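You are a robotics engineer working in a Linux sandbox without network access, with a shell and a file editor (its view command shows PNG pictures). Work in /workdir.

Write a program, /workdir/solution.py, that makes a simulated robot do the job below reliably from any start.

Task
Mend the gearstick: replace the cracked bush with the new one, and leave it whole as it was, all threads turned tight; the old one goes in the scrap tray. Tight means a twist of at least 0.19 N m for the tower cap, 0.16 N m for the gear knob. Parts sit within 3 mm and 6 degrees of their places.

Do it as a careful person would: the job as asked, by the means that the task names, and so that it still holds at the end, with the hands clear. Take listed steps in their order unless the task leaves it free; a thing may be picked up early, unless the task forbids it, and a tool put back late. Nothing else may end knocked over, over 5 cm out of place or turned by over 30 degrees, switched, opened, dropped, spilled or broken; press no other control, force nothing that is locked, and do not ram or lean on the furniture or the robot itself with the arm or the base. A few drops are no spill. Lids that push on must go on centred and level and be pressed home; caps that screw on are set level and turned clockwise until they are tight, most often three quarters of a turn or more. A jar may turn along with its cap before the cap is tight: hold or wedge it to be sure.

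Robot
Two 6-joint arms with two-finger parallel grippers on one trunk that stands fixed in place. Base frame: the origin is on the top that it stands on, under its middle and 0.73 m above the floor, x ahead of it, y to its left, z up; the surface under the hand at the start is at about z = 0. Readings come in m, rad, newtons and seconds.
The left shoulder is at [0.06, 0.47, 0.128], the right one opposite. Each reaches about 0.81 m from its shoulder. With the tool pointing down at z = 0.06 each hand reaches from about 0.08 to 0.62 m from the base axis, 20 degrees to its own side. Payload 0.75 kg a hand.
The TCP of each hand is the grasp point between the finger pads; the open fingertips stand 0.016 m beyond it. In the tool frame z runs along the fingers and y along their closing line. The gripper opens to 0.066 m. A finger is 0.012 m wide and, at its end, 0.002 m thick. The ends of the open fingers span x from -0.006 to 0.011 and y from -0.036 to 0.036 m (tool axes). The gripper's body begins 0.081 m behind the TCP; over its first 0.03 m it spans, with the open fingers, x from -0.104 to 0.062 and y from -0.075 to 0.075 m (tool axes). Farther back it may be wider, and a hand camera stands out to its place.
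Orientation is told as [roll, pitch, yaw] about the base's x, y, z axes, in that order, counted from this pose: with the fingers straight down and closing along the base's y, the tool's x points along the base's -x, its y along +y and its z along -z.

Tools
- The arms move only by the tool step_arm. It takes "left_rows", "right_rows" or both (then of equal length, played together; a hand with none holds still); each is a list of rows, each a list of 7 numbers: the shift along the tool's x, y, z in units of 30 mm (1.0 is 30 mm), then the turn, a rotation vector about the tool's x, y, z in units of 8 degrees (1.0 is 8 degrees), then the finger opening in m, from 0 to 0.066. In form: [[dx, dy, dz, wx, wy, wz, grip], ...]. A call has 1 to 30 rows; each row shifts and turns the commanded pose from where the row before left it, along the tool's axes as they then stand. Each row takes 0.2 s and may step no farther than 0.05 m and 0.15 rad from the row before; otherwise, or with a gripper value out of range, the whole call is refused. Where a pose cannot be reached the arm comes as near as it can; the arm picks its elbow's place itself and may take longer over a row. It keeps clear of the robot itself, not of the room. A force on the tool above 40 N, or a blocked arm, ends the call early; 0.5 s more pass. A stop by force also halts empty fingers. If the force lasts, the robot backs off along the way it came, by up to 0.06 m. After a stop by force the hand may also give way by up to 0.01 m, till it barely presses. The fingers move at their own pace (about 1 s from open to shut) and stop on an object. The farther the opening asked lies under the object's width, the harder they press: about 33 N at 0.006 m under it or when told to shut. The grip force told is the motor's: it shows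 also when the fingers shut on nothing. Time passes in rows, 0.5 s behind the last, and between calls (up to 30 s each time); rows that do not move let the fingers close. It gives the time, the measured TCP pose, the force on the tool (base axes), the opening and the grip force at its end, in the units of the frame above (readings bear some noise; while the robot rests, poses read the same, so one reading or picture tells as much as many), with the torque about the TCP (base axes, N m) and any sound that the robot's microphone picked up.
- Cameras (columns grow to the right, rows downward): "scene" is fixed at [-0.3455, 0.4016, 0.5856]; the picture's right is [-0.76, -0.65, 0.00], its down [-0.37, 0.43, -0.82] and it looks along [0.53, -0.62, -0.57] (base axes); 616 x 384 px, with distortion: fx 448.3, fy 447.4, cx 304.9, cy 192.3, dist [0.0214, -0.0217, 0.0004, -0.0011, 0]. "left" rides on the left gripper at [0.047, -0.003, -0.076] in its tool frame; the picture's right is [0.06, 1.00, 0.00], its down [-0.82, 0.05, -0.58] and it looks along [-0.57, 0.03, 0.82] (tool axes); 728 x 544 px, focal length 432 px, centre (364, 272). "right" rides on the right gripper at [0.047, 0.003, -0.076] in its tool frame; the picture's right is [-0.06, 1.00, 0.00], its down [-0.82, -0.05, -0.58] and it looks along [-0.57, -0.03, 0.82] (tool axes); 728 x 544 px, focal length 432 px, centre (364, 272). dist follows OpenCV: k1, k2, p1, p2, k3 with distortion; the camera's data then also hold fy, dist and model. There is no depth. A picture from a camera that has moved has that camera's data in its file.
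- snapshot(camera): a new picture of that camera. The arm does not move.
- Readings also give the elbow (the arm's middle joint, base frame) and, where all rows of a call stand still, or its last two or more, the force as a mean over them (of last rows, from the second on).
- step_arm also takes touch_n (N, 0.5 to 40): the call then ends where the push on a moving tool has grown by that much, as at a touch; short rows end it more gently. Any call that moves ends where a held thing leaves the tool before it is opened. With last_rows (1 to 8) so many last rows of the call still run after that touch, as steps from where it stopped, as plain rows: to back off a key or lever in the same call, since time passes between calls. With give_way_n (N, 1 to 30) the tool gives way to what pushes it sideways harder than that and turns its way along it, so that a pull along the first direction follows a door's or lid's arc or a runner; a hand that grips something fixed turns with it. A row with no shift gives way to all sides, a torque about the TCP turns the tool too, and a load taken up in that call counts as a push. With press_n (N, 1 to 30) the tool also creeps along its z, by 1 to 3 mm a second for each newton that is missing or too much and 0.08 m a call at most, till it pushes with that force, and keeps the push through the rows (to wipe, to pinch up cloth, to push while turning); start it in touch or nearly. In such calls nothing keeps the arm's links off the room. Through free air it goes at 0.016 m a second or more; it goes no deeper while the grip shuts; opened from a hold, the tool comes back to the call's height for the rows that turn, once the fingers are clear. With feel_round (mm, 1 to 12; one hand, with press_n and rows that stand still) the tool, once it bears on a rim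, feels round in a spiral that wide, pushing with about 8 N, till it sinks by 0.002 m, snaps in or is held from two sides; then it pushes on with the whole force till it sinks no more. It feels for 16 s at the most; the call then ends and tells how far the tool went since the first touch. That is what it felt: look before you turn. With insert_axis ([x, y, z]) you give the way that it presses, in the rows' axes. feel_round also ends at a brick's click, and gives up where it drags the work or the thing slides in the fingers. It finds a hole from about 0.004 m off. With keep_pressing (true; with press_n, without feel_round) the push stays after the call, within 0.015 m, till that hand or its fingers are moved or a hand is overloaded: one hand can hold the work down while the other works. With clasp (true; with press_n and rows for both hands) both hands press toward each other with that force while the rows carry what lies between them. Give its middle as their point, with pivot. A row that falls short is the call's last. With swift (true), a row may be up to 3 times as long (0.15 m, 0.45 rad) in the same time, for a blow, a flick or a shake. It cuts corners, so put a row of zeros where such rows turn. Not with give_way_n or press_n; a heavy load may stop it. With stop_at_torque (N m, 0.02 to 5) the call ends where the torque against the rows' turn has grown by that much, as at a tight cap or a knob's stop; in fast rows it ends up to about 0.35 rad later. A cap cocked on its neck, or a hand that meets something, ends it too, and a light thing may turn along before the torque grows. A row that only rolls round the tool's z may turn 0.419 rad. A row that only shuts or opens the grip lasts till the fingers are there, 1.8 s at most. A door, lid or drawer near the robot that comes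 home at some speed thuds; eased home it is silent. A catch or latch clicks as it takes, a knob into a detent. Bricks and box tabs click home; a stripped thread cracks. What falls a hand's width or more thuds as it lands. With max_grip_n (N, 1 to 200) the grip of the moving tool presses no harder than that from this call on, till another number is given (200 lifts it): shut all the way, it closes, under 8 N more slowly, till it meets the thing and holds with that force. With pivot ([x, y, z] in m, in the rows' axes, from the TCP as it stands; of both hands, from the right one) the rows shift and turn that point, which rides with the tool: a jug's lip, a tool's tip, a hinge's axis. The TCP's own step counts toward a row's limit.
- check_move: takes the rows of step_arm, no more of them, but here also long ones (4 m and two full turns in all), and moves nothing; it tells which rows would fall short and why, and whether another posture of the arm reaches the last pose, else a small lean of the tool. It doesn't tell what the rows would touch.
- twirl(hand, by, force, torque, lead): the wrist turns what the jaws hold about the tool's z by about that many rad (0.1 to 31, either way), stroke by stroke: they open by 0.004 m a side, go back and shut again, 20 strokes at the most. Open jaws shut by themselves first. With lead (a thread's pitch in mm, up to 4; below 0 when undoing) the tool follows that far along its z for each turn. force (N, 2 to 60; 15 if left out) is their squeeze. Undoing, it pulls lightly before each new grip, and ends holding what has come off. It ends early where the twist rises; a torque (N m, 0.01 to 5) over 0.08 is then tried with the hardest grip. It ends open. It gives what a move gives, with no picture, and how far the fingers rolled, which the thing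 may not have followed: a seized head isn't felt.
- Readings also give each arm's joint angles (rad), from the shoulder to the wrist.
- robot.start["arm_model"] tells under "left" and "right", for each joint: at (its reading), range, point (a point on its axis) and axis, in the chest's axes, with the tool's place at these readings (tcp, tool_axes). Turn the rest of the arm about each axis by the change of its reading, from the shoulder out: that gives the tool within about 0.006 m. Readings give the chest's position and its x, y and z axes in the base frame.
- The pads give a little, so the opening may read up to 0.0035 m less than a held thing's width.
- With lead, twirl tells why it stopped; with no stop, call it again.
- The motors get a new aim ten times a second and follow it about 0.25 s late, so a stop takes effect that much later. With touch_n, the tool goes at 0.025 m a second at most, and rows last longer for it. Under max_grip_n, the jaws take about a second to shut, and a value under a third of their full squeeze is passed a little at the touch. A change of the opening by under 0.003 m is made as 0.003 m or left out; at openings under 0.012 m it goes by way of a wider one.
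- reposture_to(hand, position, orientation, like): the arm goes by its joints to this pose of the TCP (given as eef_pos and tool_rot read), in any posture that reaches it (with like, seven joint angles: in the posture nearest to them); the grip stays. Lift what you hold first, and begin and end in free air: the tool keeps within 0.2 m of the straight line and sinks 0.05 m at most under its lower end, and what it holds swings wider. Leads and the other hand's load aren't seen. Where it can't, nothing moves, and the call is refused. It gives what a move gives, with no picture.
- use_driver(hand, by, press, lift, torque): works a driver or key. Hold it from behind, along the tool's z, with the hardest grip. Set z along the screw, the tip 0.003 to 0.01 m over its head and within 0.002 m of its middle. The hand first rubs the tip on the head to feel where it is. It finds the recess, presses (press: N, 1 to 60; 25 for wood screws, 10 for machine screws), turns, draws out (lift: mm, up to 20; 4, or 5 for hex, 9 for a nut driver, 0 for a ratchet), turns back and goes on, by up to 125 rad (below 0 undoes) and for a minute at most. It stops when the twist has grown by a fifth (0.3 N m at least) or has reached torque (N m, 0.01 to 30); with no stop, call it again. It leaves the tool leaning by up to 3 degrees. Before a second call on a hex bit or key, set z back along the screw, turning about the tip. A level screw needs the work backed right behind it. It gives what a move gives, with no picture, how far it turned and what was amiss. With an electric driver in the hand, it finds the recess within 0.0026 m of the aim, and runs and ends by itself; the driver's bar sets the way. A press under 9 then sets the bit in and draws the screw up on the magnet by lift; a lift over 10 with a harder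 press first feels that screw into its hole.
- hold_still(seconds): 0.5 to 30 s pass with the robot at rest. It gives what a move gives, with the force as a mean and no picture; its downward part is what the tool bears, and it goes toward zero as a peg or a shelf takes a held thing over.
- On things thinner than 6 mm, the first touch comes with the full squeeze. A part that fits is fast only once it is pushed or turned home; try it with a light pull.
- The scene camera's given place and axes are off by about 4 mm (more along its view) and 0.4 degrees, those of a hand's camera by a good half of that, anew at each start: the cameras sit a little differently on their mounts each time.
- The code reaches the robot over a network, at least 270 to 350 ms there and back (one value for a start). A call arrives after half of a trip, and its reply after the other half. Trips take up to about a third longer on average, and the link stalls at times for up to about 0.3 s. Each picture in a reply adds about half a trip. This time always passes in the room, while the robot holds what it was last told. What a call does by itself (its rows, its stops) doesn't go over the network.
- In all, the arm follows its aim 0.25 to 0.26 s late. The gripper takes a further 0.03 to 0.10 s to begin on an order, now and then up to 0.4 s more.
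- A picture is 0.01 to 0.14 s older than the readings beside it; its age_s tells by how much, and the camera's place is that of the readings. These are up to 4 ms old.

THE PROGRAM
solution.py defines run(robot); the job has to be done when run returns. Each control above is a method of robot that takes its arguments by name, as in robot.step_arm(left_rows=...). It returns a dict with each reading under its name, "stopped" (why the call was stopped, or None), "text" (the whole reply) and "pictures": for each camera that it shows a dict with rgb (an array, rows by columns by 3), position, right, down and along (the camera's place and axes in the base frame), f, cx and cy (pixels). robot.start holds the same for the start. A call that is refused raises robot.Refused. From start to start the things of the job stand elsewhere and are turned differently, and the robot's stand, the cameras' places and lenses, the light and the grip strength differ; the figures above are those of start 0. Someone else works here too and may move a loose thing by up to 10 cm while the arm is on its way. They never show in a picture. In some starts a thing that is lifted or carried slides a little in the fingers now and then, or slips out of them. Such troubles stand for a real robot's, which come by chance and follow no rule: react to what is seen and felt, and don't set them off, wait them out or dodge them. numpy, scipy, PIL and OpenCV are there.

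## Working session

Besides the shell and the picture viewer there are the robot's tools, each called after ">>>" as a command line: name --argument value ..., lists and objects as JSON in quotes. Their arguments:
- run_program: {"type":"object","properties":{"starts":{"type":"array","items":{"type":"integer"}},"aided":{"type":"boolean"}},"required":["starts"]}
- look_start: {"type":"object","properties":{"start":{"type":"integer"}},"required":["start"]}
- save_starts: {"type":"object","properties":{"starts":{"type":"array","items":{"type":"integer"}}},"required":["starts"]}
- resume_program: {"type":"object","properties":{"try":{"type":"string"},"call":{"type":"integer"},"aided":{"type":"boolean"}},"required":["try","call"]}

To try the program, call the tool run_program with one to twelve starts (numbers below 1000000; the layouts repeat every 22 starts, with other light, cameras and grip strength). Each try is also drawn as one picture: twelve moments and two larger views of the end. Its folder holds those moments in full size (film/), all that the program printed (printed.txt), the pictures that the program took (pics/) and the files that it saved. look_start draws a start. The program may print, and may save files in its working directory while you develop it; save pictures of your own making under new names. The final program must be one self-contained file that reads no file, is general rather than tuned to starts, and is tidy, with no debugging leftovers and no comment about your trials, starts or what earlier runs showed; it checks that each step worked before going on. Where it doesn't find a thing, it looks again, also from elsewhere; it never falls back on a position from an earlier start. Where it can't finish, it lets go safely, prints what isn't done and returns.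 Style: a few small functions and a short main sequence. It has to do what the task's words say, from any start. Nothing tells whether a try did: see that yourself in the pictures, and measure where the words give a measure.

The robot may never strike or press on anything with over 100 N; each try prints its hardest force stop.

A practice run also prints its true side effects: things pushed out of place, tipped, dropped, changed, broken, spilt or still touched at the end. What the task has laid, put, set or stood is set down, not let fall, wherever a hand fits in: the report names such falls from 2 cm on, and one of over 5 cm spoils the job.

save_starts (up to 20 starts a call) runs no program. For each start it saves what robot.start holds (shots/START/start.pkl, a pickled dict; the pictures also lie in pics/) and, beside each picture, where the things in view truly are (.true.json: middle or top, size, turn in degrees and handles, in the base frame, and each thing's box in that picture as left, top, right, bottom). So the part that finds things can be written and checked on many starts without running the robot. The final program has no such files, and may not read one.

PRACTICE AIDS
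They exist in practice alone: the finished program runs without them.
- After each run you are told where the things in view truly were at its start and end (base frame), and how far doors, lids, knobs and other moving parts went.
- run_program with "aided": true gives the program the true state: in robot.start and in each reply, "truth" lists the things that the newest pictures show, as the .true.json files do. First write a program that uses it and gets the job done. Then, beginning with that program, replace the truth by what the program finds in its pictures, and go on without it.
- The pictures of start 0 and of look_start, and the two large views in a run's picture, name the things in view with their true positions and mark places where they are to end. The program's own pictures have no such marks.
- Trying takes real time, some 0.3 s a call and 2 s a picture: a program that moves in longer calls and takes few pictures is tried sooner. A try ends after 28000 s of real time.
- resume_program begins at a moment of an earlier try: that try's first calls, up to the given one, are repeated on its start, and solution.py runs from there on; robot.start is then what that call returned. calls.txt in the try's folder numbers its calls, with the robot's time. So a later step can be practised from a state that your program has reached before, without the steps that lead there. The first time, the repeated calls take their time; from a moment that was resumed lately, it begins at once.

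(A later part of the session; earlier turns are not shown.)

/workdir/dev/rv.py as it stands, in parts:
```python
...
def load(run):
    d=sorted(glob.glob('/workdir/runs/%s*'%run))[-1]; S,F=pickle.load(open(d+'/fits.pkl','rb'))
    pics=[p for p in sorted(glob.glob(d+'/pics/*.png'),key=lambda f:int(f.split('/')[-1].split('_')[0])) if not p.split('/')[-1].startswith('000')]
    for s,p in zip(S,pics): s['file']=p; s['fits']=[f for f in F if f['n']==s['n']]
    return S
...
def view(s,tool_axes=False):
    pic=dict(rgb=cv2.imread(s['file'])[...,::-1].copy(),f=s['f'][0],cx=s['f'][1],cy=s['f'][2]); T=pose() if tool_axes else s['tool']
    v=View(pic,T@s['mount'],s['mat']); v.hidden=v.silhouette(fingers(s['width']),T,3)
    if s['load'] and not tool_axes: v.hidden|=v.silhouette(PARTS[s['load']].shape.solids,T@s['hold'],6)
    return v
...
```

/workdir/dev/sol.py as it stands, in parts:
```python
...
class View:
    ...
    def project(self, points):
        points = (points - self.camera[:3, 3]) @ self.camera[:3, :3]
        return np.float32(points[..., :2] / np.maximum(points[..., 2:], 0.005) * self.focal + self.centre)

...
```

```bash
cd /workdir; cat dev/dbg.py; cat dev/mk dev/ed.py dev/rv.py dev/S dev/R dev/V dev/L
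```

```text
# ================= development hooks
import pickle, sys, time, builtins, traceback
np.set_printoptions(precision=1,suppress=True,linewidth=220,floatmode='fixed')
LOG=open('log.txt','w'); ST=dict(t=0,n=0,shot=-1,truth=None,depth=0); SHOTS=[]; FITS=[]
def log(*a): print('%4d %5.0f'%(ST['n'],ST['t']),' '*ST['depth']+str(a[0]),*a[1:],file=LOG,flush=True)
def f3(v): return '['+' '.join('%.1f'%x for x in v)+']'
def fp(T): return 'None' if T is None else f3(T[:3,3]*1e3)+' ax'+f3(np.degrees(np.arcsin(np.clip(T[:3,2],-1,1))))
def hs(h): return '%s p%s w%.1f Fz%.0f Mz%.2f q7 %.2f'%(h.side[0],f3(h.tool[:3,3]*1e3),h.width*1e3,h.push,h.twist,h.angles[5])
def tr(name):
    for t in ST['truth'] or []:
        if name in t['name'] and 'leaflet' not in t['name'] and 'centre' in t: return 'TRUE %s t%s'%([round(v*1e3) for v in t['centre']],t.get('tilt'))
    return ''
class Proxy:
    def __init__(s,r): s.r=r; s.start=r.start; s.Refused=r.Refused
    def __getattr__(s,k):
        def f(**kw):
            r=getattr(s.r,k)(**kw); ST['n']+=1; ST['t']=r.get('clock',ST['t'])
            if k=='snapshot': ST['shot']+=1; ST['truth']=r.get('truth'); ST['pic']=r['pictures'][kw['camera']]
            if k=='step_arm':
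                skip=('stopped','clock','left_','right_','chest','left joints allow','right joints allow','the commanded pose now')
                ex=[l for l in r['text'].split('\n') if not l.startswith(skip)]
                if ex or r['stopped']: log('!!',r['stopped'],ex)
            if k=='check_move' and 'short' in r['text']: log('check:',r['text'][:130])
            return r
        return f
def wrapfn(owner,name,post=None,pre=True):
    fn=getattr(owner,name) if not isinstance(owner,dict) else owner[name]
    def g(*a,**k):
        if pre: log(name,*[x.name for x in a if isinstance(x,Part)],*[x.side for x in a if isinstance(x,Hand)]); ST['depth']+=1
        try: r=fn(*a,**k)
        except Mishap as e:
            if not hasattr(e,'seen'): e.seen=1; log('MISHAP',e)
            raise
        finally: ST['depth']-=pre
        if post:
            m=post(r,*a)
            if m: log(name,m)
        return r
    setattr(owner,name,g) if not isinstance(owner,dict) else owner.update({name:g})
G=globals()
for n in 'calibrate take_off put_on scrap lift_off pick_up set_down lower_onto_lever start_thread tighten let_go find_gearstick'.split(): wrapfn(G,n)
def fitpost(r,v,shapes,guesses,doubt,*a):
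    ST['fit']=r; FITS.append(dict(n=ST['pn'] if hasattr(v,'n')==0 else v.n,camera=v.camera.copy(),T=r[0],score=r[1],uv=v.project(v.outline(shapes,r[0])[0]).astype(np.float16),who=sys._getframe(2).f_code.co_name+'<'+sys._getframe(3).f_code.co_name))
wrapfn(View,'fit',fitpost,False)
def lookpost(v,h,*a): v.n=ST['n']; ST['pn']=v.n; SHOTS.append(dict(n=v.n,side=h.side,tool=h.tool,mount=h.mount,mat=h.mat,width=h.width,gear=h.gear,load=h.load and h.load.name,hold=h.hold,truth=ST['truth'],f=(ST['pic']['f'],ST['pic']['cx'],ST['pic']['cy'])))
wrapfn(Hand,'look',lookpost,False)
sc=lambda:'sc%.2f'%ST['fit'][1]+ST.pop('col','')
def colpost(r,v,p,*a):
    A=v.silhouette(p.shape.solids,ST['fit'][0]); ST['col']=' c%.2f'%((A&v.mask(p.colour)).sum()/max(A.sum(),1))
    if r[0] is not None and sys._getframe(3).f_code.co_name=='find_part': ST.setdefault('cand',[]).append(f3(r[0][:2,3]*1e3)+sc())
wrapfn(View,'fit_part',colpost,False)
wrapfn(G,'calibrate_camera',lambda r,h:fp(ST['fit'][0])+sc(),False)
wrapfn(G,'locate',lambda r,h,*a:'%s g%s yaw%.1f skew%s sag%.1f %s'%(sc(),f3(h.gear[:2,3]*1e3),np.degrees(heading(h.gear[:3,0])),f3(np.degrees(rotvec(h.skew))),h.sag*1e3,tr('gearstick')),False)
wrapfn(G,'height_on_lever',lambda r,h,p,e:'%s %s %s %s'%(p.name,r and round(r*1e3,1),sc(),tr(p.name)),False)
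wrapfn(G,'check_hold',lambda r,h:'%s tilt%.1f %s %s %s'%(f3(h.hold[:3,3]*1e3),np.degrees(tilt_of(h.hold)),sc(),hs(h),tr(h.load.name)),False)
wrapfn(G,'find_part',lambda r,v,p,*a:'%s %s %s %s'%(p.name,fp(r),tr(p.name),ST.pop('cand','')),False)
wrapfn(G,'find_plate',lambda r,*a:fp(r)[:18],False)
wrapfn(G,'free_spot',lambda r,*a:None if r is None else f3(r[:2]*1e3),False)
wrapfn(View,'fit_part',lambda r,v,p,*a:'%s %s %s'%(fp(r[0]),sc(),tr(p.name)) if sys._getframe(2).f_code.co_name=='pick_up' else None,False)
wrapfn(Hand,'grasp',lambda r,h,*a:hs(h),False)
STEPS=[]
def nudgepost(r,h,T):
    if sys._getframe(2).f_code.co_name in('slide','touch_down'): STEPS.append('%.1f/%.0f'%(h.tool[2,3]*1e3,h.push)+('(%.0f,%.0f)'%tuple(h.error(T)[:2]*1e3) if norm(h.error(T)[:2])>0.002 else ''))
wrapfn(Hand,'nudge',nudgepost,False)
def slidepost(r,h,T,*a):
    m='%s to %.0f %s | %s'%(r,T[2,3]*1e3,hs(h),' '.join(STEPS)); STEPS.clear(); return m
wrapfn(Hand,'slide',lambda r,h,T,*a:slidepost(r,h,T)[:999 if not r or T[2,3]<0.2 else 42],False)
wrapfn(Hand,'touch_down',lambda r,h,T:slidepost(round(r),h,T),False)
def plainpost(r,v,face,T):
    seen=cv2.erode(v.silhouette([face],T),None,iterations=2)>v.hidden
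    return '%.2f'%np.ptp(np.percentile(v.tones[seen,2],(15,85)))
wrapfn(View,'is_plain',plainpost,False)
wrapfn(G,'reddest',lambda r,*a:'%s %.0f %s'%(f3(r[0]*1e3),r[1]*1e3,tr('tray')),False)
TW=[]
def rollpost(r,h,a,*p):
    if 0<a<0.41 and p: TW.append('%.2f'%h.twist); return None
wrapfn(Hand,'roll',rollpost,False)
_rel=Hand.release
def rel(h,*a):
    if TW: log('twists',' '.join(TW),hs(h)); TW.clear()
    return _rel(h,*a)
Hand.release=rel
wrapfn(Hand,'go',lambda r,h,T,tol=0.001:'miss %s'%f3(h.error(T)[:3]*1e3) if norm(h.error(T)[:3])>2*tol else None,False)
_run=run
def run(robot):
    try: _run(Proxy(robot))
    except Exception: log(traceback.format_exc()); raise
    finally: pickle.dump((SHOTS,FITS),open('fits.pkl','wb')); log('end cpu %.0f'%time.process_time())
#!/bin/bash
cd /workdir; cat dev/sol.py dev/dbg.py > solution.py
P='/workdir/dev/sol.py'
s=open(P).read()
def sub(a,b,new):
    global s
    i=s.index(a); j=s.index(b,i+1); s=s[:i]+new+s[j:]; open(P,'w').write(s)
def rep(a,b):
    global s
    assert s.count(a)==1,(a,s.count(a)); s=s.replace(a,b); open(P,'w').write(s)
import sys,pickle,glob,json; sys.path.insert(0,'/workdir/dev')
from sol import *
np.set_printoptions(precision=2,suppress=True,linewidth=200)
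def load(run):
    d=sorted(glob.glob('/workdir/runs/%s*'%run))[-1]; S,F=pickle.load(open(d+'/fits.pkl','rb'))
    pics=[p for p in sorted(glob.glob(d+'/pics/*.png'),key=lambda f:int(f.split('/')[-1].split('_')[0])) if not p.split('/')[-1].startswith('000')]
    for s,p in zip(S,pics): s['file']=p; s['fits']=[f for f in F if f['n']==s['n']]
    return S
PARTS={p.name:p for p in STACK+[OLD_BUSH]}
def view(s,tool_axes=False):
    pic=dict(rgb=cv2.imread(s['file'])[...,::-1].copy(),f=s['f'][0],cx=s['f'][1],cy=s['f'][2]); T=pose() if tool_axes else s['tool']
    v=View(pic,T@s['mount'],s['mat']); v.hidden=v.silhouette(fingers(s['width']),T,3)
    if s['load'] and not tool_axes: v.hidden|=v.silhouette(PARTS[s['load']].shape.solids,T@s['hold'],6)
    return v
def at(S,n): return min(S,key=lambda s:abs(s['n']-n))
def true(s,name):
    for t in s['truth'] or []:
        if name in t['name'] and 'centre' in t and 'leaflet' not in t['name']: return t
#!/bin/bash
# summary of the tries of one run
for d in /workdir/runs/$1*; do echo "== $(basename $d) $(tail -1 $d/calls.txt) | $(tail -1 $d/printed.txt | cut -c1-100)"; sed -E 's/  */ /g' $d/log.txt | grep -E "MISHAP|!!|Traceback|Error|$2" | cut -c1-${3:-190}; done
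#!/bin/bash
# R run from to : log lines by call number
d=$(ls -d /workdir/runs/$1* | tail -1); awk -v a=$2 -v b=$3 '$1>=a && $1<=b' $d/log.txt | sed -E 's/, /,/g; s/  */ /g; s/^ ?([0-9]+) [0-9]+/\1/; s/ skew\[[^]]*\]//; s/the commanded pose.*//' | grep -vE "${4:-free_spot}" | cut -c1-${5:-200}
#!/usr/bin/env python3
"""V run n1 n2 ... : pictures with the best fits drawn in"""
import sys,glob,pickle,numpy as np,cv2,argparse
a=argparse.ArgumentParser();a.add_argument('run');a.add_argument('n',nargs='+',type=int);a.add_argument('-c',type=int,default=3);a.add_argument('-s',type=float,default=0.7);a.add_argument('-z',type=int,default=0);a.add_argument('-N',action='store_true');a=a.parse_args()
d=sorted(glob.glob('/workdir/runs/%s*'%a.run))[-1]; S,F=pickle.load(open(d+'/fits.pkl','rb')); pics=sorted(glob.glob(d+'/pics/*.png'),key=lambda f:int(f.split('/')[-1].split('_')[0]))
pics=[p for p in pics if not p.split('/')[-1].startswith('000')]; ims=[]
for n in a.n:
    i=min(range(len(S)),key=lambda i:abs(S[i]['n']-n)); im=cv2.imread(pics[i]); fs=[f for f in F if f['n']==S[i]['n']]
    k=2 if a.z else 1; im=cv2.resize(im,None,fx=k,fy=k,interpolation=cv2.INTER_CUBIC)
    for f,c in zip(fs*(not a.N),[(0,255,255),(255,0,255),(255,255,0),(0,0,255)]*9):
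        for u in f['uv'].astype(float): cv2.circle(im,(int(u[0]*k+(k-1)/2+.5),int(u[1]*k+(k-1)/2+.5)),0 if k==1 else 1,c,-1)
    if a.z and fs:
        c=np.clip(fs[-1]['uv'].astype(float).mean(0)*2,(a.z,a.z),(1456-a.z,1088-a.z)).astype(int); im=im[c[1]-a.z:c[1]+a.z,c[0]-a.z:c[0]+a.z]
    im=cv2.resize(im[::-1,::-1].copy(),None,fx=a.s,fy=a.s,interpolation=cv2.INTER_AREA); cv2.putText(im,'%d '%S[i]['n']+' '.join('%.2f'%f['score'] for f in fs[:5]),(3,14),0,.45,(0,255,255)); ims.append(im)
while len(ims)%min(a.c,len(ims)): ims.append(ims[0]*0)
cv2.imwrite('/workdir/pics/m.png',np.vstack([np.hstack(ims[i:i+a.c]) for i in range(0,len(ims),a.c)]))
#!/bin/bash
d=$(ls -d /workdir/runs/* | tail -1); [ -n "$1" ] && d=$(ls -d /workdir/runs/$1* | tail -1)
sed -E -e 's/, /,/g; s/  */ /g; s/\[ /[/g; s/ y-90 t0//g; s/new bush \[164,94,16\] y-7 t90; //; s/gaiter \[261,38,19\] y-87 t0; //; s/knob \[259,119,19\] y-141 t0//; s/;? ?cracked bush \[129,-13,64\] y-9. t0//; s/the commanded pose now lies.*got//' $d/log.txt; tail -1 $d/calls.txt
```

View /workdir/start0/pics/000_scene.png

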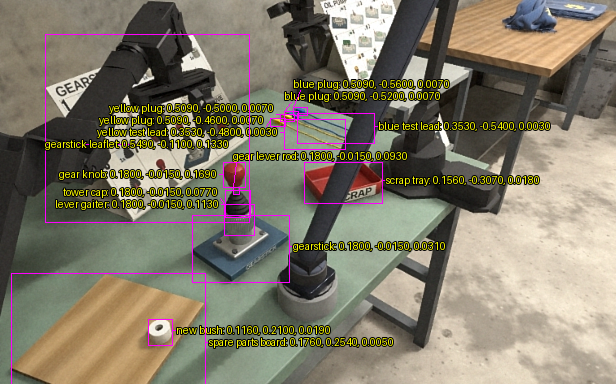

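```bash
cd /workdir; ls runs/033_start0 runs/033_start0/pics; cat runs/033_start0/printed.txt | head -40; cat runs/033_start0/pics/005_right.json; cat shots/0/pics/000_scene.true.json | head -c 2500
```

```text
runs/033_start0:
calls.txt
film
film.png
pics
printed.txt
solution.py

runs/033_start0/pics:
000_left.json
000_left.png
000_right.json
000_right.png
000_scene.json
000_scene.png
005_right.json
005_right.png
008_right.json
008_right.png
clock: 5.0
left_eef_pos: [0.29
clock: 8.6
left_eef_pos: [0.29
{"position": [0.1451, -0.1711, 0.2146], "right": [-0.9648, 0.2584, 0.0477], "down": [0.055, 0.0209, 0.9983], "along": [0.257, 0.9658, -0.0343], "f": 432.3, "cx": 364.0, "cy": 272.0, "age_s": 0.016}{"time_s": 0.0, "things": [{"name": "gearstick", "centre": [0.18, -0.015, 0.031], "size": [0.15, 0.11, 0.062], "yaw": -90.0, "tilt": 0, "foot_top_z": [0.0, 0.062], "box": [192, 215, 289, 282]}, {"name": "gear lever rod", "centre": [0.18, -0.015, 0.093], "size": [0.026, 0.025, 0.134], "yaw": -90.0, "tilt": 0, "foot_top_z": [0.026, 0.16], "box": [233, 187, 239, 194]}, {"name": "new bush", "centre": [0.116, 0.21, 0.019], "size": [0.031, 0.031, 0.02], "yaw": -60.0, "tilt": 0, "foot_top_z": [0.009, 0.029], "box": [148, 319, 172, 345]}, {"name": "lever gaiter", "centre": [0.18, -0.015, 0.113], "size": [0.044, 0.044, 0.038], "yaw": -90.0, "tilt": 0, "foot_top_z": [0.094, 0.132], "box": [225, 190, 250, 217]}, {"name": "tower cap", "centre": [0.18, -0.015, 0.077], "size": [0.053, 0.053, 0.045], "yaw": -90.0, "tilt": 0, "foot_top_z": [0.054, 0.099], "box": [224, 204, 254, 235]}, {"name": "gear knob", "centre": [0.18, -0.015, 0.169], "size": [0.038, 0.037, 0.038], "yaw": -90.0, "tilt": 0, "foot_top_z": [0.15, 0.189], "box": [223, 162, 245, 187]}, {"name": "yellow test lead", "centre": [0.353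, -0.48, 0.003], "corners": [[0.232, -0.467, 0.002], [0.232, -0.492, 0.002], [0.484, -0.5, 0.007], [0.484, -0.46, 0.007]], "top_z": 0.007, "box": [284, 119, 345, 149]}, {"name": "blue test lead", "centre": [0.353, -0.54, 0.003], "corners": [[0.237, -0.525, 0.002], [0.236, -0.557, 0.002], [0.484, -0.56, 0.007], [0.484, -0.52, 0.007]], "top_z": 0.007, "box": [297, 113, 374, 143]}, {"name": "yellow plug", "centre": [0.509, -0.46, 0.007], "size": [0.014, 0.014, 0.054], "yaw": 90.0, "tilt": 90, "foot_top_z": [0.0, 0.014], "box": [270, 118, 285, 126]}, {"name": "yellow plug", "centre": [0.509, -0.5, 0.007], "size": [0.014, 0.014, 0.054], "yaw": 90.0, "tilt": 90, "foot_top_z": [0.0, 0.014], "box": [280, 114, 294, 121]}, {"name": "blue plug", "centre": [0.509, -0.52, 0.007], "size": [0.014, 0.014, 0.054], "yaw": 90.0, "tilt": 90, "foot_top_z": [0.0, 0.014], "box": [284, 111, 298, 119]}, {"name": "blue plug", "centre": [0.509, -0.56, 0.007], "size": [0.014, 0.014, 0.054], "yaw": 90.0, "tilt": 90, "foot_top_z": [0.0, 0.014], "box": [293, 107, 307, 115]}, {"name": "gearstick leaflet", "centre": [0.549, -0.11, 0.133], "size": [0.42, 0.193, 0.265], "yaw": -78.0, "tilt": 0, "foot_top_z": [0.0, 0.265], "box": [45, 34, 249, 222]}, {"name": "spare parts board", "centre": [0.176, 0.254, 0.005], "size": [0.2, 0.2, 0.009], "yaw": -69.0, "tilt": 0, "foot_top_z": [0.0, 0.009], "box": [11, 273, 205, 388
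```

```bash
cd /workdir; cat > /tmp/prof.py <<'E'
import cv2,numpy as np,json
for n in ('005','008'):
    im=cv2.imread(f'runs/033_start0/pics/{n}_right.png').astype(np.float32); J=json.load(open(f'runs/033_start0/pics/{n}_right.json')); print(J)
    K=4; big=cv2.resize(im,None,fx=K,fy=K,interpolation=cv2.INTER_CUBIC)
    b,g,r=cv2.split(cv2.GaussianBlur(big,(0,0),2)); red=(r-g)
    m=(red>18).astype(np.uint8); m=cv2.morphologyEx(m,cv2.MORPH_OPEN,np.ones((9,9)))
    nn,lab,st,ce=cv2.connectedComponentsWithStats(m); 
    c=[i for i in range(1,nn) if st[i,4]>30000]; print([(st[i]//K).tolist() for i in c])
    i=min(c,key=lambda i:abs(ce[i][0]/K-364)); x,y,w,h,_=st[i]
    cv2.imwrite(f'pics/k{n}.png',big[max(y-60,0):y+h+80,x-60:x+w+60])
    hull=(lab==i).astype(np.uint8); cs=cv2.findContours(hull,cv2.RETR_EXTERNAL,cv2.CHAIN_APPROX_NONE)[0]; cv2.drawContours(hull,cs,-1,1,-1)
    s=38.0/w
    print('h',h*s)
    print([ (round((y+h/2-v)*s,1), round(hull[v].sum()*s/2,1)) for v in range(y+h-2,y,-int(1.2/s))])
a,b=[cv2.imread(f'pics/k{n}.png') for n in('005','008')]
H=max(a.shape[0],b.shape[0]); cv2.imwrite('pics/m.png',np.hstack([cv2.copyMakeBorder(i,0,H-i.shape[0],0,0,0) for i in(a,b)]))
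E
python3 /tmp/prof.py
```

```text
{'position': [0.1451, -0.1711, 0.2146], 'right': [-0.9648, 0.2584, 0.0477], 'down': [0.055, 0.0209, 0.9983], 'along': [0.257, 0.9658, -0.0343], 'f': 432.3, 'cx': 364.0, 'cy': 272.0, 'age_s': 0.016}
[[205, 3, 340, 239, 96187], [284, 63, 69, 60, 8128]]
h 33.33574007220217
[(np.float64(-16.4), np.float64(0.8)), (np.float64(-15.3), np.float64(1.6)), (np.float64(-14.2), np.float64(2.5)), (np.float64(-13.1), np.float64(3.4)), (np.float64(-12.0), np.float64(4.3)), (np.float64(-10.9), np.float64(5.2)), (np.float64(-9.8), np.float64(6.0)), (np.float64(-8.7), np.float64(6.9)), (np.float64(-7.6), np.float64(7.8)), (np.float64(-6.5), np.float64(8.6)), (np.float64(-5.4), np.float64(9.4)), (np.float64(-4.3), np.float64(10.2)), (np.float64(-3.2), np.float64(11.1)), (np.float64(-2.1), np.float64(11.1)), (np.float64(-1.0), np.float64(11.5)), (np.float64(0.1), np.float64(11.8)), (np.float64(1.2), np.float64(12.6)), (np.float64(2.3), np.float64(13.6)), (np.float64(3.4), np.float64(14.5)), (np.float64(4.5), np.float64(15.2)), (np.float64(5.6), np.float64(15.6)), (np.float64(6.7), np.float64(15.6)), (np.float64(7.8), np.float64(15.3)), (np.float64(8.8), np.float64(14.1)), (np.float64(9.9), np.float64(12.0)), (np.float64(11.0), np.float64(10.5)), (np.float64(12.1), np.float64(9.0)), (np.float64(13.2), np.float64(8.0)), (np.float64(14.3), np.float64(5.8)), (np.float64(15.4), np.float64(3.9)), (np.float64(16.5), np.float64(1.0))]
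{'position': [0.1508, -0.1429, 0.1983], 'right': [-0.9632, 0.2635, 0.0529], 'down': [0.0605, 0.0205, 0.9979], 'along': [0.2619, 0.9644, -0.0357], 'f': 432.3, 'cx': 364.0, 'cy': 272.0, 'age_s': 0.015}
[[197, 0, 359, 282, 123160], [276, 63, 72, 63, 8110]]
h 29.887343532684284
[(np.float64(-14.9), np.float64(1.1)), (np.float64(-13.7), np.float64(4.7)), (np.float64(-12.5), np.float64(5.9)), (np.float64(-11.3), np.float64(6.4)), (np.float64(-10.1), np.float64(6.7)), (np.float64(-8.9), np.float64(6.6)), (np.float64(-7.8), np.float64(6.4)), (np.float64(-6.6), np.float64(6.0)), (np.float64(-5.4), np.float64(5.5)), (np.float64(-4.2), np.float64(5.9)), (np.float64(-3.0), np.float64(11.0)), (np.float64(-1.8), np.float64(4.4)), (np.float64(-0.6), np.float64(3.9)), (np.float64(0.6), np.float64(5.0)), (np.float64(1.8), np.float64(8.2)), (np.float64(2.9), np.float64(9.3)), (np.float64(4.1), np.float64(8.6)), (np.float64(5.3), np.float64(8.2)), (np.float64(6.5), np.float64(7.2)), (np.float64(7.7), np.float64(6.8)), (np.float64(8.9), np.float64(6.2)), (np.float64(10.1), np.float64(5.8)), (np.float64(11.3), np.float64(5.1)), (np.float64(12.5), np.float64(4.8)), (np.float64(13.6), np.float64(3.1)), (np.float64(14.8), np.float64(1.3))][ WARN:0@0.294] global loadsave.cpp:1063 imwrite_ Unsupported depth image for selected encoder is fallbacked to CV_8U.
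```

View /workdir/pics/m.png

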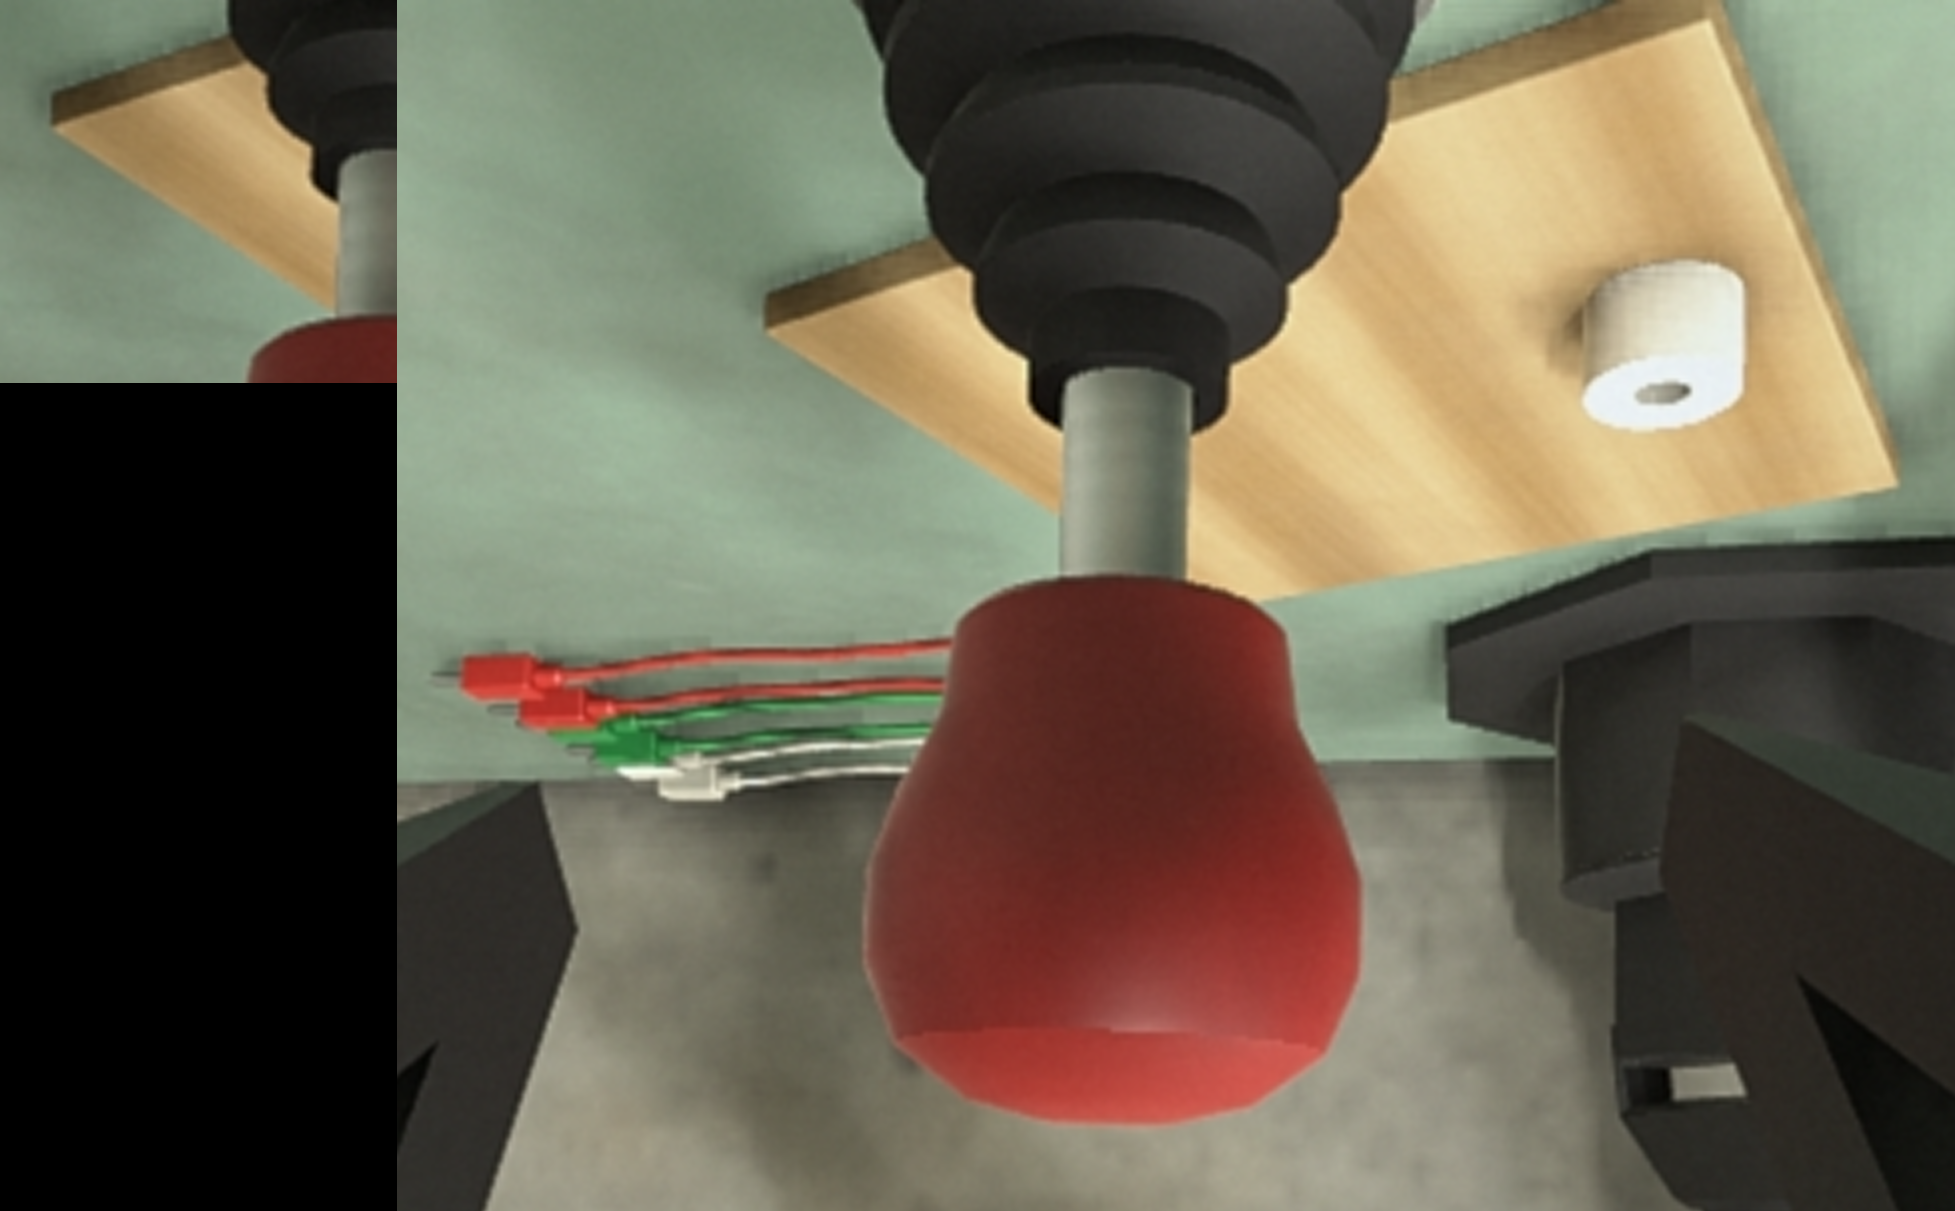

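```bash
cd /workdir; grep -h "check_hold" runs/032_start*/log.txt | grep -v "check_hold$" | sed -E 's/  */ /g' | cut -c1-150 | head -70; cat > /tmp/k.py <<'E'
import sys; sys.path.insert(0,'/workdir/dev')
from rv import *
ims=[]
for run in ('032_start0','032_start2','032_start8'):
    S=load(run)
    for s in S:
        if s['load']=='gear knob' and any('check_hold' in f['who'] for f in s['fits']):
            im=cv2.imread(s['file']); v=view(s,True); c=v.project(np.array([0,0,0.009])).astype(int)
            im=im[c[1]-130:c[1]+130,c[0]-130:c[0]+130]; cv2.putText(im,run[4:]+' %d'%s['n'],(3,14),0,.45,(0,255,255)); ims.append(im)
while len(ims)%4: ims.append(ims[0]*0)
cv2.imwrite('/workdir/pics/m.png',np.vstack([np.hstack(ims[i:i+4]) for i in range(0,len(ims),4)]))
E
python3 /tmp/k.py
```

```text
 101 177 check_hold [-2.9 -0.1 6.5] tilt-0.2 sc0.91 c0.93 l p[179.2 -18.1 219.9] w36.1 Fz-9 Mz0.10 q7 2.83 TRUE [180, -13, 213] t1
 143 239 check_hold [-0.4 -0.0 -2.3] tilt0.3 sc0.83 c0.95 l p[180.5 -16.8 220.6] w42.9 Fz-9 Mz0.17 q7 -0.02 TRUE [181, -16, 222] t1
 217 358 check_hold [-1.6 -0.0 10.5] tilt0.3 sc0.75 c0.86 l p[180.1 -17.7 225.1] w51.7 Fz-9 Mz0.07 q7 2.83 TRUE [180, -15, 214] t1
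 263 424 check_hold [3.2 0.0 13.4] tilt1.5 sc0.82 c0.75 l p[183.3 -18.2 218.1] w17.4 Fz-8 Mz0.13 q7 -0.01 TRUE [183, -14, 205] t1
 313 492 check_hold [-2.6 -0.0 15.5] tilt-2.2 sc0.89 c0.88 r p[175.7 -15.2 218.0] w30.4 Fz-5 Mz0.00 q7 0.07 TRUE [179, -16, 204] t0
 354 548 check_hold [-1.1 -0.0 14.3] tilt-1.8 sc0.92 c0.73 l p[116.6 208.7 73.0] w30.4 Fz-6 Mz0.09 q7 0.07 TRUE [116, 210, 59] t0
 359 556 check_hold [-1.0 0.0 14.3] tilt-1.9 sc0.89 c0.85 l p[180.6 -17.1 204.4] w30.4 Fz6 Mz0.14 q7 -0.02 TRUE [181, -16, 191] t2
 403 614 check_hold [-1.7 0.0 10.1] tilt3.6 sc0.81 c0.67 l p[182.1 208.2 67.3] w17.2 Fz-6 Mz0.09 q7 0.09 TRUE [182, 208, 57] t0
 408 622 check_hold [-0.4 0.1 9.8] tilt15.0 sc0.77 c0.76 l p[179.6 -16.8 198.5] w17.2 Fz4 Mz0.12 q7 -0.02 TRUE [180, -16, 188] t4
 445 675 check_hold [-1.6 0.0 9.7] tilt-176.9 sc0.86 c0.71 l p[227.3 251.2 66.8] w17.2 Fz-6 Mz0.09 q7 0.15 TRUE [227, 251, 57] t0
 477 723 check_hold [-0.2 0.1 9.2] tilt2.8 sc0.82 c0.65 l p[161.3 190.5 65.7] w17.2 Fz-6 Mz0.07 q7 -0.07 TRUE [161, 192, 57] t0
 482 731 check_hold [-0.2 0.1 9.2] tilt2.4 sc0.79 c0.77 l p[181.5 -18.2 197.7] w17.2 Fz7 Mz0.11 q7 -0.02 TRUE [181, -16, 189] t3
 530 797 check_hold [1.2 -0.0 11.1] tilt-0.4 sc0.67 c0.73 l p[58.7 143.4 71.6] w51.7 Fz-6 Mz0.08 q7 0.80 TRUE [58, 146, 60] t1
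 535 807 check_hold [1.0 0.0 11.3] tilt-0.2 sc0.74 c0.85 l p[182.0 -17.5 215.3] w51.7 Fz6 Mz-0.14 q7 2.84 TRUE [182, -17, 204] t0
 643 951 check_hold [0.9 -0.0 -0.6] tilt1.1 sc0.84 c0.93 l p[240.6 104.0 57.3] w36.3 Fz-6 Mz0.15 q7 0.07 TRUE [240, 106, 56] t0
 647 958 check_hold [1.0 -0.0 -0.8] tilt1.5 sc0.86 c0.95 l p[180.5 -19.3 199.0] w36.3 Fz6 Mz0.11 q7 -0.02 TRUE [180, -17, 198] t1
 760 1091 check_hold [-0.7 0.2 4.7] tilt0.3 sc0.96 c0.90 r p[342.0 -37.0 58.8] w36.1 Fz-4 Mz0.07 q7 0.01 TRUE [344, -39, 54] t1
 766 1104 check_hold [-0.7 0.2 4.8] tilt0.5 sc0.91 c0.88 r p[174.5 -12.1 207.6] w36.1 Fz2 Mz-0.13 q7 -2.79 TRUE [178, -16, 202] t1
 119 201 check_hold [1.3 -0.2 5.9] tilt-0.7 sc0.90 c0.91 l p[184.0 -6.1 220.5] w36.5 Fz-8 Mz0.01 q7 2.85 TRUE [179, -15, 214] t1
 165 267 check_hold [2.7 -0.1 -0.9] tilt0.9 sc0.88 c0.95 l p[184.8 -9.7 221.6] w42.9 Fz-8 Mz0.09 q7 0.02 TRUE [179, -15, 221] t0
 269 431 check_hold [-4.8 -0.0 7.1] tilt0.2 sc0.76 c0.86 l p[185.2 -9.7 220.7] w51.5 Fz-8 Mz0.11 q7 2.84 TRUE [181, -13, 214] t1
 311 492 check_hold [0.8 -0.0 10.3] tilt2.5 sc0.87 c0.73 l p[187.9 -3.4 219.7] w17.1 Fz-7 Mz0.15 q7 0.01 TRUE [183, -11, 210] t0
 361 558 check_hold [-0.5 0.0 15.9] tilt-2.2 sc0.90 c0.88 r p[187.0 -16.1 217.5] w30.6 Fz-5 Mz-0.09 q7 -0.07 TRUE [180, -10, 203] t0
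 431 658 check_hold [-1.0 0.0 15.4] tilt0.7 sc0.81 c0.82 l p[239.9 109.1 59.6] w30.6 Fz-5 Mz-0.10 q7 0.06 TRUE [237, 101, 45] t0
 435 664 check_hold [-1.4 0.1 15.9] tilt-2.0 sc0.88 c0.85 l p[188.0 -2.2 205.1] w30.6 Fz5 Mz0.16 q7 0.01 TRUE [183, -11, 191] t1
 480 722 check_hold [-0.6 0.0 10.8] tilt3.1 sc0.87 c0.60 l p[179.3 188.9 65.0] w17.1 Fz-5 Mz0.09 q7 -0.13 TRUE [176, 182, 55] t0
 485 730 check_hold [-0.5 0.0 10.6] tilt3.0 sc0.81 c0.74 l p[187.1 -4.0 197.2] w17.1 Fz5 Mz0.04 q7 0.01 TRUE [182, -12, 187] t3
 532 787 check_hold [1.4 0.0 7.6] tilt0.3 sc0.73 c0.68 l p[110.9 157.2 77.0] w51.9 Fz-7 Mz-0.12 q7 0.09 TRUE [105, 151, 70] t0
 537 798 check_hold [1.4 0.0 7.6] tilt0.2 sc0.70 c0.83 l p[188.2 -1.2 209.9] w51.9 Fz5 Mz0.03 q7 2.86 TRUE [183, -10, 203] t0
 657 954 check_hold [1.3 0.1 0.4] tilt-0.0 sc0.83 c0.93 l p[291.5 106.2 58.8] w36.3 Fz-5 Mz-0.02 q7 -0.05 TRUE [288, 101, 57] t1
 661 960 check_hold [1.5 0.1 -0.0] tilt0.6 sc0.79 c0.95 l p[185.2 -0.0 200.1] w36.3 Fz4 Mz0.03 q7 0.01 TRUE [180, -6, 198] t0
 712 1025 check_hold [2.0 0.0 7.5] tilt-1.7 sc0.90 c0.89 l p[295.4 39.5 64.6] w36.5 Fz-5 Mz0.00 q7 0.02 TRUE [291, 34, 57] t0
 749 1074 check_hold [-0.5 -0.1 5.9] tilt13.7 sc0.87 c0.90 l p[273.5 105.0 61.8] w36.3 Fz-6 Mz-0.08 q7 -0.01 TRUE [270, 98, 56] t1
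 779 1115 check_hold [0.6 -0.1 8.4] tilt-6.1 sc0.92 c0.91 l p[118.6 174.0 72.5] w36.5 Fz-6 Mz0.07 q7 0.30 TRUE [113, 165, 65] t0
 820 1170 check_hold [-0.4 -0.0 8.2] tilt15.3 sc0.91 c0.90 l p[294.1 47.5 63.2] w36.5 Fz-6 Mz-0.01 q7 0.02 TRUE [290, 41, 55] t1
 859 1222 check_hold [-0.4 -0.1 6.3] tilt14.3 sc0.88 c0.89 l p[282.4 122.3 60.9] w36.5 Fz-7 Mz-0.09 q7 -0.04 TRUE [280, 116, 55] t1
 890 1263 check_hold [-2.2 -0.0 7.0] tilt23.5 sc1.00 c0.89 l p[116.7 170.0 75.3] w36.5 Fz-6 Mz-0.07 q7 0.07 TRUE [112, 162, 68] t0
 937 1321 check_hold [-0.5 -0.1 7.3] tilt12.9 sc0.88 c0.90 l p[277.7 60.3 62.2] w36.3 Fz-6 Mz0.06 q7 0.04 TRUE [275, 53, 56] t1
 972 1368 check_hold [0.5 -0.0 10.2] tilt-6.3 sc0.90 c0.91 l p[115.7 171.7 74.5] w36.7 Fz-5 Mz0.02 q7 0.26 TRUE [111, 163, 65] t0
1012 1422 check_hold [0.6 -0.1 5.5] tilt-0.4 sc0.89 c0.90 l p[290.8 54.7 61.8] w36.5 Fz-6 Mz-0.03 q7 0.01 TRUE [287, 48, 56] t1
1017 1432 check_hold [0.7 -0.2 5.4] tilt-0.6 sc0.93 c0.91 l p[186.4 -0.7 203.8] w36.5 Fz5 Mz-0.13 q7 2.86 TRUE [182, -9, 198] t0
 96 175 check_hold [-0.6 -0.2 6.0] tilt10.2 sc0.91 c0.91 l p[130.8 -17.1 220.6] w36.1 Fz-7 Mz0.09 q7 2.85 TRUE [131, -15, 213] t0
 137 239 check_hold [0.1 -0.1 -4.4] tilt2.1 sc0.86 c0.93 l p[132.4 -16.3 218.7] w43.2 Fz-8 Mz-0.11 q7 0.01 TRUE [132, -16, 221] t0
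 216 368 check_hold [-0.0 -0.1 8.2] tilt0.2 sc0.74 c0.90 l p[130.0 -13.4 224.7] w51.7 Fz-8 Mz0.06 q7 2.84 TRUE [130, -12, 215] t1
 258 432 check_hold [-1.7 -0.1 10.7] tilt3.1 sc0.79 c0.78 l p[131.5 -13.7 221.5] w17.2 Fz-7 Mz-0.07 q7 0.00 TRUE [131, -15, 209] t0
 308 504 check_hold [-0.7 -0.0 17.4] tilt-0.7 sc0.92 c0.88 r p[122.1 -11.0 219.9] w30.6 Fz-6 Mz0.08 q7 -0.06 TRUE [128, -15, 204] t2Traceback (most recent call last):
  File "/tmp/k.py", line 11, in <module>
    cv2.imwrite('/workdir/pics/m.png',np.vstack([np.hstack(ims[i:i+4]) for i in range(0,len(ims),4)]))
                                      ~~~~~~~~~^^^^^^^^^^^^^^^^^^^^^^^^^^^^^^^^^^^^^^^^^^^^^^^^^^^^^^
    return _nx.concatenate(arrs, 0, dtype=dtype, casting=casting)
           ~~~~~~~~~~~~~~~^^^^^^^^^^^^^^^^^^^^^^^^^^^^^^^^^^^^^^^
ValueError: need at least one array to concatenate
```

View /workdir/pics/m.png

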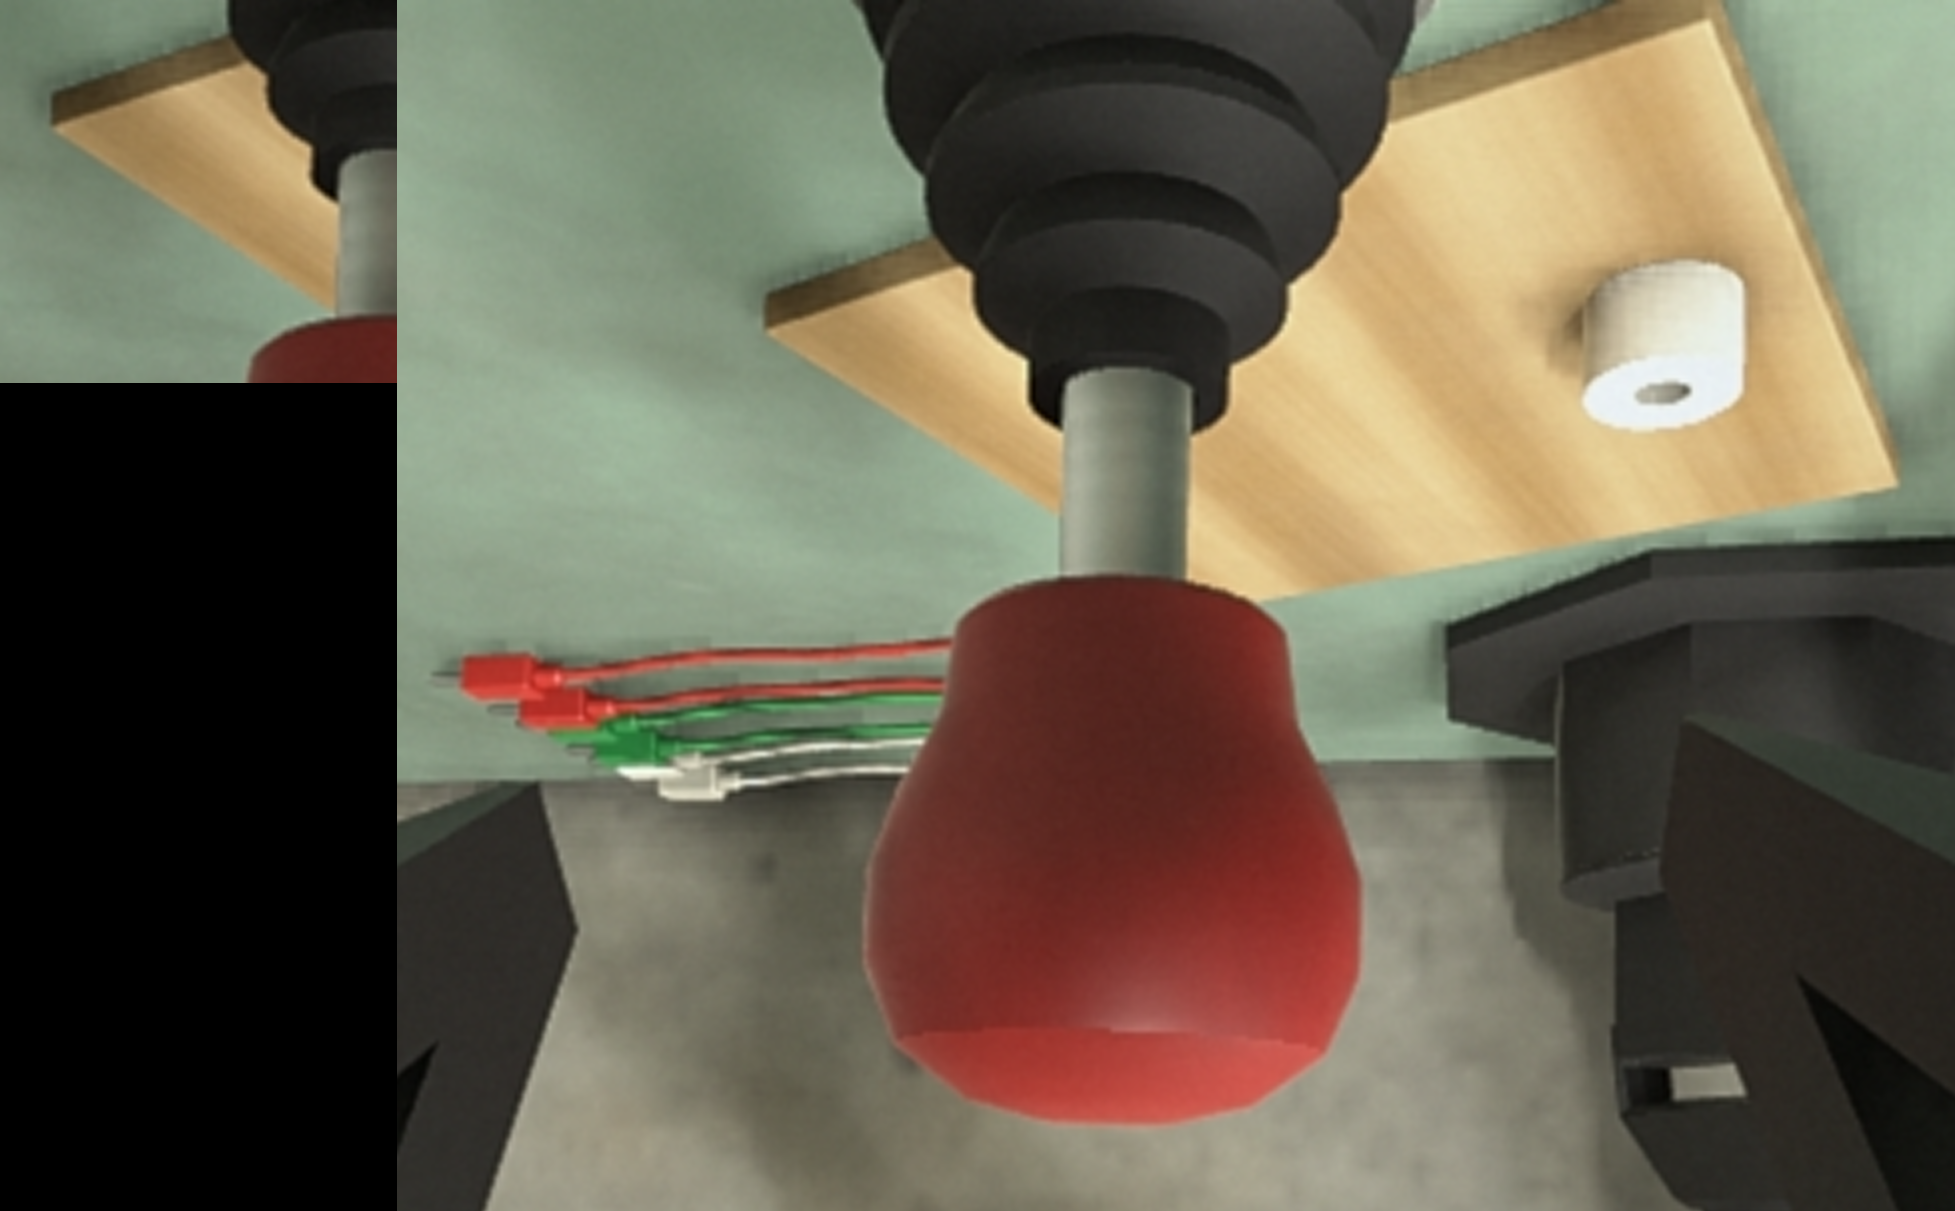

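```bash
cd /workdir; sed -i "s/and any('check_hold' in f\['who'\] for f in s\['fits'\])/and s['fits'] and np.linalg.norm(s['fits'][0]['camera'][:3,3])<0.1/" /tmp/k.py; python3 /tmp/k.py && python3 -c "
import cv2; print(cv2.imread('/workdir/pics/m.png').shape)"
```

```text
(1040, 1040, 3)
```

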